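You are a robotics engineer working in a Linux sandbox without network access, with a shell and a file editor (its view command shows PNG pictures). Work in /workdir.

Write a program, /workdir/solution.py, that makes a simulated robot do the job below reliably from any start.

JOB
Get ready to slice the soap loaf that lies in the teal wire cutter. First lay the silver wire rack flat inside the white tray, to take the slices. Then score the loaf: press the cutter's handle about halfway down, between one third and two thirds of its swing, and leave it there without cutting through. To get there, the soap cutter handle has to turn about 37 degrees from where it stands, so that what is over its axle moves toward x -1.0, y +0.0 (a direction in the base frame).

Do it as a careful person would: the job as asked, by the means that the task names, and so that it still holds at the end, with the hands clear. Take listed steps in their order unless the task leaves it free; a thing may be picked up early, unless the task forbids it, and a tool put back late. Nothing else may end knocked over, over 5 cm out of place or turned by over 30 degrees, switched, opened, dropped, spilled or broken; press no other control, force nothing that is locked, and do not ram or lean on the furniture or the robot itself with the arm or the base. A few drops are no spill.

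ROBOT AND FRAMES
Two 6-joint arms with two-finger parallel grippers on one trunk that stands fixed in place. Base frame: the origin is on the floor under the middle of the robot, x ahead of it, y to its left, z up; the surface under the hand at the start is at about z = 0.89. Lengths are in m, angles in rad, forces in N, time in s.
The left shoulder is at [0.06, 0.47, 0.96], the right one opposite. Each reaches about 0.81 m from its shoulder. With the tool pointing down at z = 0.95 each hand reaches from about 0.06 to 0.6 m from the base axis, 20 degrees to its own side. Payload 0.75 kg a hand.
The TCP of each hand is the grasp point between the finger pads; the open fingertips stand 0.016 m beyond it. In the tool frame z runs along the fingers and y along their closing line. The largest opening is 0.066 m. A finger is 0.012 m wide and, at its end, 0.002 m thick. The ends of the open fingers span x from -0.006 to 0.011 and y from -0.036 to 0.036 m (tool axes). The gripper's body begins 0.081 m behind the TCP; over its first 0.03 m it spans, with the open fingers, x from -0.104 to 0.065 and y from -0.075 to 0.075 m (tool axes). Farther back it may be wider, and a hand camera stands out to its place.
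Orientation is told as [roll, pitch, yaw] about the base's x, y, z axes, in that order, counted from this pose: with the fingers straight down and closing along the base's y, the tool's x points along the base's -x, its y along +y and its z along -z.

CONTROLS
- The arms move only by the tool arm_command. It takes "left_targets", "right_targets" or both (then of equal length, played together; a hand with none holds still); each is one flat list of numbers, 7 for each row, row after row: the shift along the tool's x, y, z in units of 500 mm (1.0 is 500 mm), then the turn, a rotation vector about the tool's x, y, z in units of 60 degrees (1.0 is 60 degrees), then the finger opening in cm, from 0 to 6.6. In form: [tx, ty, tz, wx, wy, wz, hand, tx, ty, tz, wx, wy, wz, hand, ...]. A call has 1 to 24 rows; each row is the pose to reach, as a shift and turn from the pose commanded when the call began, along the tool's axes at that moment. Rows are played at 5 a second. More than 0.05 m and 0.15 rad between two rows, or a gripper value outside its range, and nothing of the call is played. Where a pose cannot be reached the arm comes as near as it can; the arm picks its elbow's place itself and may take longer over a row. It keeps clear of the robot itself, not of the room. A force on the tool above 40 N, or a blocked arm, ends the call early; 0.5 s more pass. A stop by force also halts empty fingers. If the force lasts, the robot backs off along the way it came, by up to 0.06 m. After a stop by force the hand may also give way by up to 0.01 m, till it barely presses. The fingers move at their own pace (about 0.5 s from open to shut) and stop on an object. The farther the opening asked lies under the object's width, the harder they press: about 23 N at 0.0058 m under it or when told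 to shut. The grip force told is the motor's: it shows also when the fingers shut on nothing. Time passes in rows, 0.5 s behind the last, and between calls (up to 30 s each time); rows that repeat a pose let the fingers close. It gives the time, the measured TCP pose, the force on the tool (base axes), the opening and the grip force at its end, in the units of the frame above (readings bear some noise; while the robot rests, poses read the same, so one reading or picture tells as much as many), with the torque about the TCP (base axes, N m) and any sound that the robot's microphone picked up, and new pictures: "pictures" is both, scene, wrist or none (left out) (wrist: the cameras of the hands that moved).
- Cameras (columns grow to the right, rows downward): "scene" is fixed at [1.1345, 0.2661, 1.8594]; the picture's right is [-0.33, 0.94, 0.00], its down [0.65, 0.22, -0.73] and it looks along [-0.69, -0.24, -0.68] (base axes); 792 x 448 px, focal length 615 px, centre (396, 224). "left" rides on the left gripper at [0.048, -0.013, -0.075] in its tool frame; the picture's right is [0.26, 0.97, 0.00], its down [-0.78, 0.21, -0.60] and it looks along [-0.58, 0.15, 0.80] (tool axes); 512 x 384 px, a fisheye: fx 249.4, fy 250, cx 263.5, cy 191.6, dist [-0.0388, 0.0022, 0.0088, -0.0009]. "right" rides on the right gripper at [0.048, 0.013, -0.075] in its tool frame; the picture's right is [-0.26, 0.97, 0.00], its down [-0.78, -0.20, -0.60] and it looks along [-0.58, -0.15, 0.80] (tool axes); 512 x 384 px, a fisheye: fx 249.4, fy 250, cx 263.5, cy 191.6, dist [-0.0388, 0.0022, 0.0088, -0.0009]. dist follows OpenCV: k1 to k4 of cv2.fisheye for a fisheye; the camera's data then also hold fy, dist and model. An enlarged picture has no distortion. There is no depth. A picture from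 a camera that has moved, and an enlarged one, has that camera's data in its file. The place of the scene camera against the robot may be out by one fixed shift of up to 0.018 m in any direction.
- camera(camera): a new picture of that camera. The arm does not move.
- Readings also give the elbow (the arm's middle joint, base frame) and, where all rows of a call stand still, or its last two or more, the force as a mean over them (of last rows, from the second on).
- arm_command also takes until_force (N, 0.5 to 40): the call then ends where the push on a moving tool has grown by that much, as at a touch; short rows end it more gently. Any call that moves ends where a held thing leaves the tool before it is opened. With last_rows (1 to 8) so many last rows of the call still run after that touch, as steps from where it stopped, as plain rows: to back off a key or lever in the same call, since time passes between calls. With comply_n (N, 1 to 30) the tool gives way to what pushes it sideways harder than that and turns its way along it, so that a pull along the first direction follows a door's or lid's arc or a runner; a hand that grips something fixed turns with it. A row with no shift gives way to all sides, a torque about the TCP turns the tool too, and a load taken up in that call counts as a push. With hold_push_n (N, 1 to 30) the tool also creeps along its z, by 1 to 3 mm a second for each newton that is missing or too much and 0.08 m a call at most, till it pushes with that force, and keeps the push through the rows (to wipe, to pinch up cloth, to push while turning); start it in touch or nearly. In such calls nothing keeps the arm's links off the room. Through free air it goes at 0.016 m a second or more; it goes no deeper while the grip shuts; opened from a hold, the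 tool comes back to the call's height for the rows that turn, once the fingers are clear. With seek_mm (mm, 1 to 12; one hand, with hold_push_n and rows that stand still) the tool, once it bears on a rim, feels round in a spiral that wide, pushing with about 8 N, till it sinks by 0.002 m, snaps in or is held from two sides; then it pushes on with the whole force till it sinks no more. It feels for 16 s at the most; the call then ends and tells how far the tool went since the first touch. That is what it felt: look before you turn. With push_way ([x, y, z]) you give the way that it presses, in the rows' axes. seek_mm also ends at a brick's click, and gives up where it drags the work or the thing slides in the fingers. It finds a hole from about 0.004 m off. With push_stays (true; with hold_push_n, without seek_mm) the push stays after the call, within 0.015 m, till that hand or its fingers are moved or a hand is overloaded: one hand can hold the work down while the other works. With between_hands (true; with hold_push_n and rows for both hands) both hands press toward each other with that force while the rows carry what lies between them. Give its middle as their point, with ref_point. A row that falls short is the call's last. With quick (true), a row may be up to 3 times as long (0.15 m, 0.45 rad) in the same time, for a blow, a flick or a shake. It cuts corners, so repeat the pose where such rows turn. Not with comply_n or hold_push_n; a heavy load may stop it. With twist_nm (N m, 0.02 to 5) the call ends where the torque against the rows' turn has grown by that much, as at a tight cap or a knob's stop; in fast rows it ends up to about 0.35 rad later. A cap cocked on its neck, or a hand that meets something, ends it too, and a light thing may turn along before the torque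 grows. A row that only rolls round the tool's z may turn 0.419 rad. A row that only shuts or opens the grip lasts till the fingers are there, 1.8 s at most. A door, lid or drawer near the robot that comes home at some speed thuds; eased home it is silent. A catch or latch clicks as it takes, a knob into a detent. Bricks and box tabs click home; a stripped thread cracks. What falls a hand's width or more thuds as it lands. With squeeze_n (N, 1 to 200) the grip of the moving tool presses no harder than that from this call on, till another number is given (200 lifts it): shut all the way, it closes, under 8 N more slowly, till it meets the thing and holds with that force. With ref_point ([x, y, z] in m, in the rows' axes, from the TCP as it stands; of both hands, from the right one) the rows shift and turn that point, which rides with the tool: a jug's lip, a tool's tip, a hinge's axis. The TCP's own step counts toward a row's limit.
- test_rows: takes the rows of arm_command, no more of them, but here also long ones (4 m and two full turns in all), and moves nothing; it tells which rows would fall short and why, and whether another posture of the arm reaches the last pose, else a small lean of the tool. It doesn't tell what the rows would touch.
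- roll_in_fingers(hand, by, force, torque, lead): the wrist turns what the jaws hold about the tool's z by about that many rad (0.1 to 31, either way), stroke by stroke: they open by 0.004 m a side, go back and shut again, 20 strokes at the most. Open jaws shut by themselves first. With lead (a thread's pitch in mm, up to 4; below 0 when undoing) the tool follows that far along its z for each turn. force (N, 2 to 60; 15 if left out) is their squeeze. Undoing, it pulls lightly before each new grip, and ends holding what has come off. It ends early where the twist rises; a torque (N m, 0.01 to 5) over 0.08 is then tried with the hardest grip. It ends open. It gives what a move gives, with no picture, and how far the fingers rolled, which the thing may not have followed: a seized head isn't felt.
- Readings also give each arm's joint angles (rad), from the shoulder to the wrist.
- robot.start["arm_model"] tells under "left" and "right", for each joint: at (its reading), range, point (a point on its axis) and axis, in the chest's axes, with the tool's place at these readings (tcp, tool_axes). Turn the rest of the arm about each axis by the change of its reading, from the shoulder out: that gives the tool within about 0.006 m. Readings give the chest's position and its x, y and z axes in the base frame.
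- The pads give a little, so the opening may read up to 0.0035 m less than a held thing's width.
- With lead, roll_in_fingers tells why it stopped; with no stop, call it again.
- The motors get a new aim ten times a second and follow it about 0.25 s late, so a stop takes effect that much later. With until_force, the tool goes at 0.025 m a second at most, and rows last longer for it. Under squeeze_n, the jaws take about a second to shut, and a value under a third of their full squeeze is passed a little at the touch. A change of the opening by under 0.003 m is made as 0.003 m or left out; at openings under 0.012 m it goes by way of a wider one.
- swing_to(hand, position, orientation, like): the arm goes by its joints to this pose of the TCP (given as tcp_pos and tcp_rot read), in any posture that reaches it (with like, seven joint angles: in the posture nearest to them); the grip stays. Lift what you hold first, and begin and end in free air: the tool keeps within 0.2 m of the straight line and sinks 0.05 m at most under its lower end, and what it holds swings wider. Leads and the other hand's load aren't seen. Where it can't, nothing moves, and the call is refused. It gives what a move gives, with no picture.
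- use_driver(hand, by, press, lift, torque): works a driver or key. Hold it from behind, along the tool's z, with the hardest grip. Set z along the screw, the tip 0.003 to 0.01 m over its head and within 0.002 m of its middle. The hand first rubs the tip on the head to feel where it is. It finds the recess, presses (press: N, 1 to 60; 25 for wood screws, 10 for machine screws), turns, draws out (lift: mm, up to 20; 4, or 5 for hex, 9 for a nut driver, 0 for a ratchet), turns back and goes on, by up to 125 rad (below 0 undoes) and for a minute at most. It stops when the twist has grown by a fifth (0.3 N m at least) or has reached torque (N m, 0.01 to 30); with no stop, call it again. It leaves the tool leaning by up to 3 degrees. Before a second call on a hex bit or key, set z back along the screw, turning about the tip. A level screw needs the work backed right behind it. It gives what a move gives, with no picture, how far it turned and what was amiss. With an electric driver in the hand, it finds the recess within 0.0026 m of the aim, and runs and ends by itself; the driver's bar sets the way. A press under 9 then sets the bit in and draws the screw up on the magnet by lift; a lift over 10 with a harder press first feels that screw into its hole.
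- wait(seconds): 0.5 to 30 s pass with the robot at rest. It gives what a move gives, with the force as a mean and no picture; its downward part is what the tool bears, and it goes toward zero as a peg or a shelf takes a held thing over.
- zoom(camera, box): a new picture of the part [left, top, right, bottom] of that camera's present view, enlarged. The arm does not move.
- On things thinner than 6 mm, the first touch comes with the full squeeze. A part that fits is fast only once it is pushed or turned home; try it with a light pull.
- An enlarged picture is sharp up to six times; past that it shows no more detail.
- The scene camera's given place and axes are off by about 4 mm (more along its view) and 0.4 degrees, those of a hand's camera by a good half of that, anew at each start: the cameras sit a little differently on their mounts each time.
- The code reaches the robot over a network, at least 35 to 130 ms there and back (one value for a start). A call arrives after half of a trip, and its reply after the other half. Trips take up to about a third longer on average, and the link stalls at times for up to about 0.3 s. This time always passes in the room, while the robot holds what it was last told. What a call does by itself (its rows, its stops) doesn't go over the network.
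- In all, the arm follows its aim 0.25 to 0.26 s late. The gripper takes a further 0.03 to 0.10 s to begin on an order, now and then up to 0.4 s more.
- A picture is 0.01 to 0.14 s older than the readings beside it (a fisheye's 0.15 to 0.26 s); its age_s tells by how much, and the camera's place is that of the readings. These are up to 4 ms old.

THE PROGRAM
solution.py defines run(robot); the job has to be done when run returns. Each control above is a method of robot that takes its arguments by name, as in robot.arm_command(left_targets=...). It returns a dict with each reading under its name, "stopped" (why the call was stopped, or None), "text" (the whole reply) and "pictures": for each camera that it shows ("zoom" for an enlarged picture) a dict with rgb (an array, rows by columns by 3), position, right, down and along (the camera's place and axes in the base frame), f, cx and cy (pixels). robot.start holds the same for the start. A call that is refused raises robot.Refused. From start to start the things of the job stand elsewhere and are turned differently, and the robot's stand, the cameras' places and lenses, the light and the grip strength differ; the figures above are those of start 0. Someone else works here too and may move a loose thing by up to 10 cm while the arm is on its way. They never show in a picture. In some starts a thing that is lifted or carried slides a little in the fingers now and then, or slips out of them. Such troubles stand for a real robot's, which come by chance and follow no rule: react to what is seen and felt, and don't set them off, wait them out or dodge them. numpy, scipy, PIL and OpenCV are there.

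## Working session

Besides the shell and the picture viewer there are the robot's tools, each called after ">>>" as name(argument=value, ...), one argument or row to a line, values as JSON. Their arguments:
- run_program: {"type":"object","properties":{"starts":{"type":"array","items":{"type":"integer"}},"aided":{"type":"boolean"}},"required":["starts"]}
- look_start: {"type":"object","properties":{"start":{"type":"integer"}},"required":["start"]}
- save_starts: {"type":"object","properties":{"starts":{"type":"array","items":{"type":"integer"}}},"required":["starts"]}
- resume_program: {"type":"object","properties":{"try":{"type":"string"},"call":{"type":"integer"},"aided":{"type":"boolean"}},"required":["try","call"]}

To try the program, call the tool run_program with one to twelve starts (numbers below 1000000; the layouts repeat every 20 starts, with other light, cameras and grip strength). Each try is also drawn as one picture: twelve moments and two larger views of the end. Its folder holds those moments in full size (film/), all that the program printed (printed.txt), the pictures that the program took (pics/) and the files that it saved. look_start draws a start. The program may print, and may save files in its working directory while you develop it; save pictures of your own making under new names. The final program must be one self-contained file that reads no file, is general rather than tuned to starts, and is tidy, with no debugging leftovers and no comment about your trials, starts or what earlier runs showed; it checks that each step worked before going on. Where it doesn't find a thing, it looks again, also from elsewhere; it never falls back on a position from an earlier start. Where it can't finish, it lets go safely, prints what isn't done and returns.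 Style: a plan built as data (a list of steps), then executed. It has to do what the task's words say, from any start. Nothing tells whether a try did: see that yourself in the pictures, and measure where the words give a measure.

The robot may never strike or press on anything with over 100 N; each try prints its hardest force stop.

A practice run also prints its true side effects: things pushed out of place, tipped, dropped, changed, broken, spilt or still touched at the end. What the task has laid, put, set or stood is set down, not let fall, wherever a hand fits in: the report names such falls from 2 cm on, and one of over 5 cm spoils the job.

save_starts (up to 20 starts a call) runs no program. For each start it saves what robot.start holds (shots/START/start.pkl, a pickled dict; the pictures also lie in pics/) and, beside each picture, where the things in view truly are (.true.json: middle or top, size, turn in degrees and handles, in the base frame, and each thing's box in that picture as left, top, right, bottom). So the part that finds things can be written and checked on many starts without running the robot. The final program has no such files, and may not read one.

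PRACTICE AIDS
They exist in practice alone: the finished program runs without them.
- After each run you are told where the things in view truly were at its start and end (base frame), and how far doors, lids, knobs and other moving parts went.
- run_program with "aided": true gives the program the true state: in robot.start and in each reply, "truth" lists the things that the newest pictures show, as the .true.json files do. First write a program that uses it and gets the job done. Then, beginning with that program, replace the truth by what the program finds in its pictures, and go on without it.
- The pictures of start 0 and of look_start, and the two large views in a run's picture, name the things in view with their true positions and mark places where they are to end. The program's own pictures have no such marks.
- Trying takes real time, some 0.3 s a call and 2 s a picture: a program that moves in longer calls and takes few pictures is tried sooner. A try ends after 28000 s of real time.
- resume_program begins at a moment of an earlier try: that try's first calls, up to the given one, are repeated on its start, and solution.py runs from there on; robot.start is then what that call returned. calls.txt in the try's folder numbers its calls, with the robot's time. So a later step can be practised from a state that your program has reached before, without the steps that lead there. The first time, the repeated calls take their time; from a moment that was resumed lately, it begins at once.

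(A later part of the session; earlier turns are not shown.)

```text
truly, parts that move: soap cutter handle turns from 0 (shut) to 74 (open) degrees: 74 at the start, 37.8 to 74.7 on the way, 38 at the end; alcohol spray bottle trigger turns from 0 (shut) to 20 (open) degrees: -0 at the start, -0 to -0 on the way, -0 at the end; eleventh wire peg turns from 0 (shut) to 360 (open) degrees: -0 at the start, -0 to -0 on the way, -0 at the end; ninth wire peg turns from 0 (shut) to 360 (open) degrees: 0 at the start, 0 to 0 on the way, 0 at the end; sixth wire peg turns from 0 (shut) to 360 (open) degrees: 0 at the start, 0 to 0 on the way, 0 at the end; fifth wire peg turns from 0 (shut) to 360 (open) degrees: 0 at the start, 0 to 0 on the way, 0 at the end; first wire peg turns from 0 (shut) to 360 (open) degrees: 0 at the start, 0 to 0 on the way, 0 at the end; kitchen scale tare button slides from 0 (shut) to 2 (open) mm: -0 at the start, -0 to -0 on the way, -0 at the end
Done: lay the wire rack flat inside the tray
Done: press the cutter's handle halfway down

start 173: the program ran to its end; ended at 146 s after 85 calls; force stops 0; side effects: none; picture: runs/037_start173/film.png
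truly, at the start (base frame, m): wire drying rack middle [0.684, -0.299, 0.901], turned -22.0 degrees; white drying tray top [0.39, -0.3, 0.894], turned 90.0 degrees; soap cutter handle middle [0.636, 0.1, 1.049], turned to 74.0 degrees (shut 0.0, open 74.0); alcohol spray bottle trigger middle [0.38, -0.609, 1.07], turned to -0.0 degrees (shut 0.0, open 20.0); soap loaf middle [0.442, 0.504, 0.939], turned -166.0 degrees; alcohol spray bottle middle [0.38, -0.64, 1.002], turned -90.0 degrees; soap loaf middle [0.471, 0.411, 0.939], turned -166.0 degrees; drying tray middle [0.39, -0.3, 0.901], turned 90.0 degrees; scrap tub middle [0.4, 0.74, 0.93], turned 93.0 degrees
truly, at the end (base frame, m): wire drying rack middle [0.393, -0.304, 0.905], turned -91.0 degrees; white drying tray top [0.39, -0.3, 0.894], turned 90.0 degrees; soap cutter handle middle [0.561, 0.1, 1.048], turned to 38.8 degrees (shut 0.0, open 74.0); alcohol spray bottle trigger middle [0.38, -0.609, 1.07], turned to -0.0 degrees (shut 0.0, open 20.0); alcohol spray bottle middle [0.38, -0.64, 1.002], turned -90.0 degrees; soap loaf middle [0.442, 0.504, 0.939], turned -166.0 degrees; tenth wire peg middle [0.447, 0.22, 1.077], turned to -0.0 degrees (shut 0.0, open 360.0); soap loaf middle [0.471, 0.411, 0.939], turned -166.0 degrees; ninth wire peg middle [0.447, 0.191, 1.077], turned to 0.0 degrees (shut 0.0, open 360.0); drying tray middle [0.39, -0.3, 0.901], turned 90.0 degrees; eighth wire peg middle [0.447, 0.163, 1.077], turned to -0.0 degrees (shut 0.0, open 360.0); seventh wire peg middle [0.447, 0.134, 1.077], turned to -0.0 degrees (shut 0.0, open 360.0); scrap tub middle [0.4, 0.74, 0.93], turned 93.0 degrees; fifth wire peg middle [0.447, 0.077, 1.077], turned to 0.0 degrees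 (shut 0.0, open 360.0)
truly, parts that move: soap cutter handle turns from 0 (shut) to 74 (open) degrees: 74 at the start, 38.2 to 74.5 on the way, 38.8 at the end; alcohol spray bottle trigger turns from 0 (shut) to 20 (open) degrees: -0 at the start, -0 to -0 on the way, -0 at the end; kitchen scale tare button slides from 0 (shut) to 2 (open) mm: -0 at the start, -0 to -0 on the way, -0 at the end; first wire peg turns from 0 (shut) to 360 (open) degrees: 0 at the start, 0 to 0 on the way, 0 at the end; second wire peg turns from 0 (shut) to 360 (open) degrees: -0 at the start, -0 to -0 on the way, -0 at the end; ninth wire peg turns from 0 (shut) to 360 (open) degrees: 0 at the start, 0 to 0 on the way, 0 at the end; tenth wire peg turns from 0 (shut) to 360 (open) degrees: -0 at the start, -0 to -0 on the way, -0 at the end; eighth wire peg turns from 0 (shut) to 360 (open) degrees: -0 at the start, -0 to -0 on the way, -0 at the end
Trouble: the right arm was stopped: stopped in row 4 (right hand): the held thing left the tool; the commanded pose is now the measured one
Done: lay the wire rack flat inside the tray
Done: press the cutter's handle halfway down

start 175: the program ran to its end; ended at 147 s after 80 calls; force stops 0; side effects: none; picture: runs/037_start175/film.png
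truly, at the start (base frame, m): wire drying rack middle [0.7, -0.302, 0.901], turned -48.0 degrees; white drying tray top [0.39, -0.3, 0.894], turned 90.0 degrees; soap cutter handle middle [0.636, 0.1, 1.049], turned to 74.0 degrees (shut 0.0, open 74.0); alcohol spray bottle trigger middle [0.38, -0.609, 1.07], turned to -0.0 degrees (shut 0.0, open 20.0); soap loaf middle [0.442, 0.504, 0.939], turned -166.0 degrees; alcohol spray bottle middle [0.38, -0.64, 1.002], turned -90.0 degrees; soap loaf middle [0.471, 0.411, 0.939], turned -166.0 degrees; drying tray middle [0.39, -0.3, 0.901], turned 90.0 degrees; tenth wire peg middle [0.559, 0.22, 1.138], turned to -0.0 degrees (shut 0.0, open 360.0); scrap tub middle [0.4, 0.74, 0.93], turned 93.0 degrees; eighth wire peg middle [0.559, 0.163, 1.138], turned to -0.0 degrees (shut 0.0, open 360.0); seventh wire peg middle [0.559, 0.134, 1.138], turned to -0.0 degrees (shut 0.0, open 360.0)
truly, at the end (base frame, m): wire drying rack middle [0.398, -0.307, 0.905], turned -86.0 degrees; white drying tray top [0.39, -0.3, 0.894], turned 90.0 degrees; soap cutter handle middle [0.562, 0.1, 1.049], turned to 39.6 degrees (shut 0.0, open 74.0); alcohol spray bottle trigger middle [0.38, -0.609, 1.07], turned to -0.0 degrees (shut 0.0, open 20.0); alcohol spray bottle middle [0.38, -0.64, 1.002], turned -90.0 degrees; eleventh wire peg middle [0.449, 0.248, 1.079], turned to -0.0 degrees (shut 0.0, open 360.0); soap loaf middle [0.442, 0.504, 0.939], turned -166.0 degrees; soap loaf middle [0.471, 0.411, 0.939], turned -166.0 degrees; tenth wire peg middle [0.449, 0.22, 1.079], turned to -0.0 degrees (shut 0.0, open 360.0); ninth wire peg middle [0.449, 0.191, 1.079], turned to 0.0 degrees (shut 0.0, open 360.0); drying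 tray middle [0.39, -0.3, 0.901], turned 90.0 degrees; eighth wire peg middle [0.449, 0.163, 1.079], turned to -0.0 degrees (shut 0.0, open 360.0); seventh wire peg middle [0.449, 0.134, 1.079], turned to -0.0 degrees (shut 0.0, open 360.0); scrap tub middle [0.4, 0.74, 0.93], turned 93.0 degrees; fifth wire peg middle [0.449, 0.077, 1.079], turned to 0.0 degrees (shut 0.0, open 360.0)
truly, parts that move: soap cutter handle turns from 0 (shut) to 74 (open) degrees: 74 at the start, 39.2 to 74.4 on the way, 39.6 at the end; alcohol spray bottle trigger turns from 0 (shut) to 20 (open) degrees: -0 at the start, -0 to -0 on the way, -0 at the end; tenth wire peg turns from 0 (shut) to 360 (open) degrees: -0 at the start, -0 to -0 on the way, -0 at the end; eighth wire peg turns from 0 (shut) to 360 (open) degrees: -0 at the start, -0 to -0 on the way, -0 at the end; seventh wire peg turns from 0 (shut) to 360 (open) degrees: -0 at the start, -0 to -0 on the way, -0 at the end; kitchen scale tare button slides from 0 (shut) to 2 (open) mm: -0 at the start, -0 to -0 on the way, -0 at the end; first wire peg turns from 0 (shut) to 360 (open) degrees: 0 at the start, 0 to 0 on the way, 0 at the end; second wire peg turns from 0 (shut) to 360 (open) degrees: -0 at the start, -0 to -0 on the way, -0 at the end
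Trouble: the wire is sliding out of the fingers
Done: lay the wire rack flat inside the tray
Done: press the cutter's handle halfway down
```

```bash
cd /workdir && wc -l solution.py && python -c "import ast;ast.parse(open('solution.py').read());print('ok')" && grep -n -i "note\|DEBUG\|open(\|imwrite\|truth\|pickle\|start [0-9]" solution.py | head -20; ls runs | tail -15; ls runs/037_start160
```

```text
1226 solution.py
ok
036_start155
036_start156
036_start161
037_start157
037_start158
037_start159
037_start160
037_start162
037_start163
037_start166
037_start167
037_start168
037_start171
037_start173
037_start175
calls.txt
film
film.png
pics
printed.txt
solution.py
```

```bash
cd /workdir && sed -n 1,60p solution.py && echo ... && tail -120 solution.py
```

```text
"""Lay the wire rack in the tray, then press the soap cutter's handle halfway down."""
from collections import deque, namedtuple

import cv2
import numpy as np
from scipy.ndimage import gaussian_filter1d, map_coordinates, maximum_filter
from scipy.spatial.transform import Rotation

UP = np.array([0.0, 0.0, 1.0])
TABLE_Z = 0.89
ANY_TURN = np.radians(np.arange(0, 180, 2))


# ---------------------------------------------------------------- geometry

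def unit(v):
    v = np.asarray(v, float)
    return v / np.linalg.norm(v, axis=-1, keepdims=True)


def turn(rotvec):
    return Rotation.from_rotvec(rotvec).as_matrix()


def grid(x, y, z):
    return np.stack(np.meshgrid(x, y, z), -1).reshape(-1, 3)


def angle_between(A, B):
    return np.arccos(np.clip((np.sum(A * B) - 1) / 2, -1, 1))


def wrap_half(angle):
    """The smallest turn that equals angle for a thing with half-turn symmetry."""
    return (angle + np.pi / 2) % np.pi - np.pi / 2


class Pose:
    """A rigid placement: position p and axes R (as columns)."""

    def __init__(self, p, R):
        self.p, self.R = np.array(p, float), np.array(R, float)

    @staticmethod
    def flat(x, y, z, yaw):
        return Pose([x, y, z], turn(yaw * UP))

    @property
    def yaw(self):
        return np.arctan2(self.R[1, 0], self.R[0, 0])

    @property
    def tilt(self):
        return np.arccos(np.clip(self.R[2, 2], -1, 1))

    def __call__(self, points):
        return np.asarray(points) @ self.R.T + self.p

    def __matmul__(self, other):
        return Pose(self(other.p), self.R @ other.R)
...
        across = 0.008 * np.arange(-5, 6)
        seen = search_cutter(view, guesses, grid(across, [-0.02, 0, 0.02], across), FROM_HAND, least=0.4)
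        if seen is None and back > 0:  # right at the bar little else shows, and the look before holds
            raise Trouble("the hand's camera does not see the handle")
        self.handle_seen = seen or self.handle_seen
        return bar_hold(self.handle_seen, self.along).p - back * tool.R[:, 2] - tool.p

    def reach_handle(self):
        arm = self.left
        reached = [along for along in (0.06, 0.09, 0.12) if arm.reaches(bar_hold(self.cutter, along), 0.58)]
        self.along, self.handle_seen = min(reached, default=0.13), self.cutter
        hold = bar_hold(self.cutter, self.along)
        if not arm.reaches(hold, 0.6):
            raise Trouble("the handle is out of reach")
        arm.go(hold.shifted(-0.11 * hold.R[:, 2]), grip=MAX_OPEN)
        way = self.bar_miss(0.05)
        for _ in range(4):
            arm.shift(way, step=0.015)
            way = self.bar_miss(0.05)
            if abs(way @ hold.R[:, 1]) < 0.011 and np.linalg.norm(way) < 0.04:
                arm.shift(way + 0.05 * hold.R[:, 2], step=0.012, grip=0.05)
                return
        raise Trouble("the fingers do not line up with the handle")

    def grip_handle(self):
        arm = self.left
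        way = self.bar_miss(0)
        way[1] = 0
        if np.linalg.norm(way) > 0.03:
            raise Trouble("the handle is not between the fingers")
        arm.shift(way, step=0.008, hold=2)
        arm.set_grip(0)
        if not 0.008 < arm.width < 0.025:
            raise Trouble("the fingers have not caught the handle")

    def press_handle(self):
        """Lead the bar along its arc till the hand's own travel shows half of the swing."""
        arm, cutter = self.left, self.cutter
        origin = arm.pose.p - cutter.handle(BAR)

        def angle_at(pose):
            x, _, z = cutter.pose.inverse()(pose.p - origin)
            return np.arctan2(z, -x) - np.arctan2(BAR[2], -BAR[0])

        for _ in range(5):
            left_over = angle_at(arm.pose) - SWING / 2
            if arm.width < 0.006:
                raise Trouble("the handle has slipped from the fingers")
            if abs(left_over) < np.radians(3.5):
                return
            way = left_over + 0.035 * np.sign(left_over)  # the hand trails its aim
            angles = angle_at(arm.aim) - np.linspace(0, way, 2 + int(abs(way) / 0.035))[1:]
            arc = [Pose(origin + Cutter(cutter.pose, angle).handle(BAR), arm.aim.R) for angle in angles]
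            arm.play(arm.route(arc, 0.02, 2))
        raise Trouble("the handle does not come down")

    def leave_handle(self):
        """Open the left hand without a jerk on the handle and take it out of the way."""
        arm = self.left
        if np.linalg.norm(arm.aim.p - arm.park.p) < 0.05:
            return
        slack = Pose(arm.pose.p + 0.004 * UP, arm.aim.R)
        arm.withdraw(slack, step=0.008)
        arm.set_grip(0.056)
        out = slack.shifted(-0.09 * slack.R[:, 2] + 0.012 * UP)
        arm.withdraw(out, step=0.012)
        arm.withdraw(arm.park)


# ---------------------------------------------------------------- the plan

Stage = namedtuple("Stage", "goal look is_done is_neat steps let_go attempts")

PLAN = [
    Stage(goal="lay the wire rack flat inside the tray",
          look=Job.survey,
          is_done=Job.rack_lies_in_tray,
          is_neat=Job.rack_is_centred,
          steps=[Job.reach_over_rack, Job.enter_rack, Job.pinch_rack, Job.match_frames, Job.move_rack],
          let_go=Job.leave_rack,
          attempts=14),
    Stage(goal="press the cutter's handle halfway down",
          look=Job.find_cutter,
          is_done=Job.handle_is_halfway,
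          is_neat=Job.handle_is_halfway,
          steps=[Job.reach_handle, Job.grip_handle, Job.press_handle],
          let_go=Job.leave_handle,
          attempts=4),
]


def carry_out(job, stage):
    """Look, act and let go, till a look shows that the stage is done or its attempts are used up.

    What is done but not neat is touched up twice at most, while there are attempts to spare.
    """
    touch_ups = 2
    for attempts_left in range(stage.attempts, -1, -1):
        try:
            stage.look(job)
            if stage.is_done(job):
                if stage.is_neat(job) or touch_ups == 0 or attempts_left < 3:
                    return True
                touch_ups -= 1
            for step in stage.steps if attempts_left else []:
                step(job)
        except (Trouble, job.robot.Refused) as trouble:
            print(f"Trouble: {trouble}")
        finally:
            stage.let_go(job)
    return False


def run(robot):
    job = Job(robot)
    for index, stage in enumerate(PLAN):
        if not carry_out(job, stage):
            print("Not done: " + "; ".join(later.goal for later in PLAN[index:]))
            return
        print(f"Done: {stage.goal}")
```

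View /workdir/runs/037_start160/film.png

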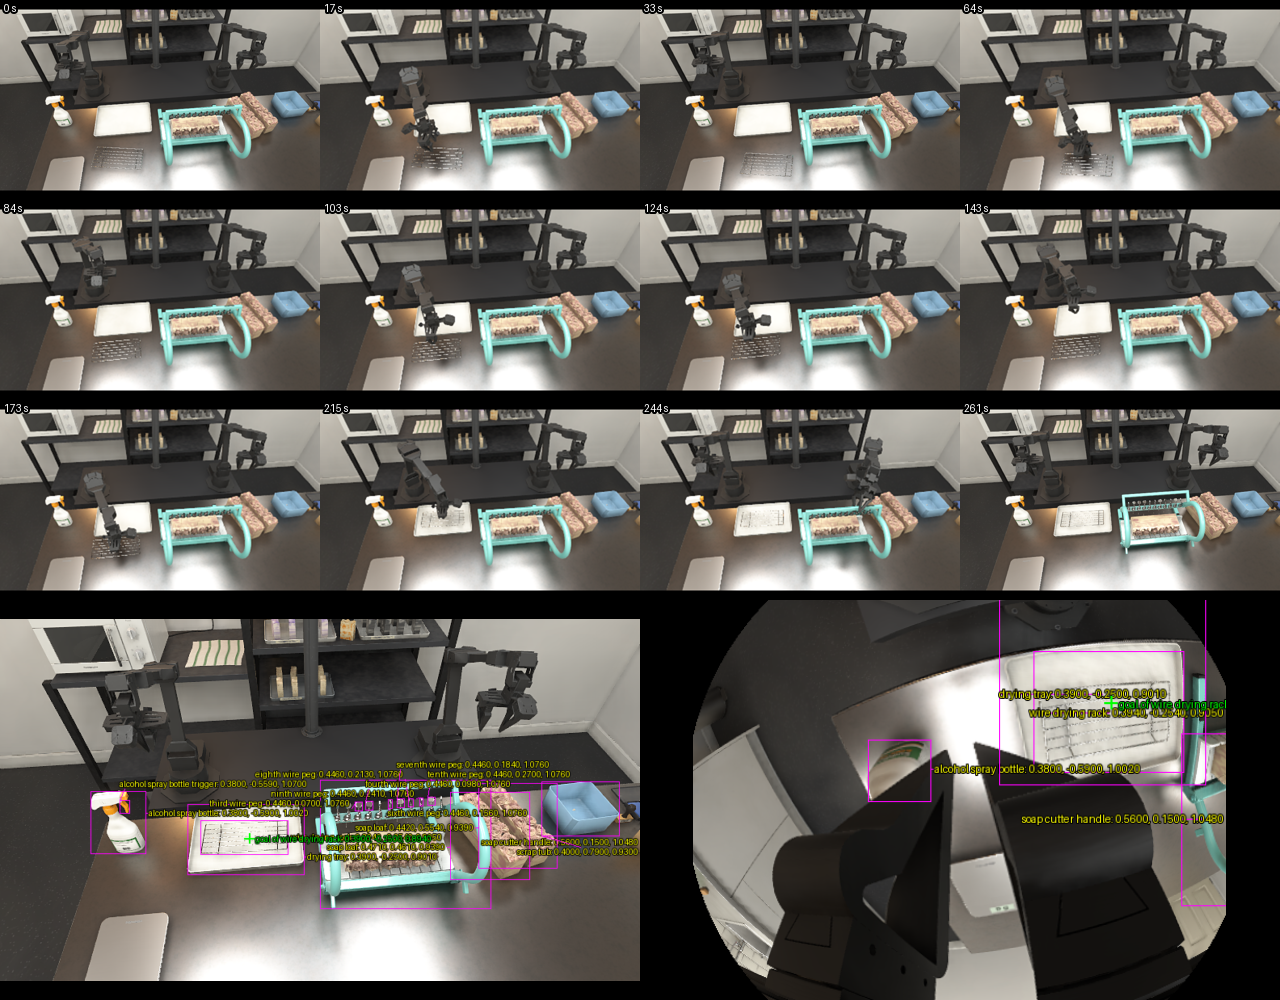

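```bash
cd /workdir && for d in runs/037_*; do cmp -s $d/solution.py solution.py && s=same || s=DIFF; echo "== $d ($s)"; cat $d/printed.txt; done; echo; grep -n -i "stop" runs/037_start159/calls.txt | head
```

```text
== runs/037_start157 (same)
Trouble: the wire is sliding out of the fingers
Done: lay the wire rack flat inside the tray
Done: press the cutter's handle halfway down
== runs/037_start158 (same)
Done: lay the wire rack flat inside the tray
Done: press the cutter's handle halfway down
== runs/037_start159 (same)
Done: lay the wire rack flat inside the tray
Done: press the cutter's handle halfway down
== runs/037_start160 (same)
Trouble: the rack has moved
Trouble: the right arm was stopped: stopped in row 4 (right hand): the held thing left the tool; the commanded pose is now the measured one
Done: lay the wire rack flat inside the tray
Done: press the cutter's handle halfway down
== runs/037_start162 (same)
Done: lay the wire rack flat inside the tray
Done: press the cutter's handle halfway down
== runs/037_start163 (same)
Done: lay the wire rack flat inside the tray
Done: press the cutter's handle halfway down
== runs/037_start166 (same)
Done: lay the wire rack flat inside the tray
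Done: press the cutter's handle halfway down
== runs/037_start167 (same)
Trouble: the right arm was stopped: stopped in row 6 (right hand): the held thing left the tool; the commanded pose is now the measured one
Done: lay the wire rack flat inside the tray
Done: press the cutter's handle halfway down
== runs/037_start168 (same)
Done: lay the wire rack flat inside the tray
Done: press the cutter's handle halfway down
== runs/037_start171 (same)
Done: lay the wire rack flat inside the tray
Done: press the cutter's handle halfway down
== runs/037_start173 (same)
Trouble: the right arm was stopped: stopped in row 4 (right hand): the held thing left the tool; the commanded pose is now the measured one
Done: lay the wire rack flat inside the tray
Done: press the cutter's handle halfway down
== runs/037_start175 (same)
Trouble: the wire is sliding out of the fingers
Done: lay the wire rack flat inside the tray
Done: press the cutter's handle halfway down
```

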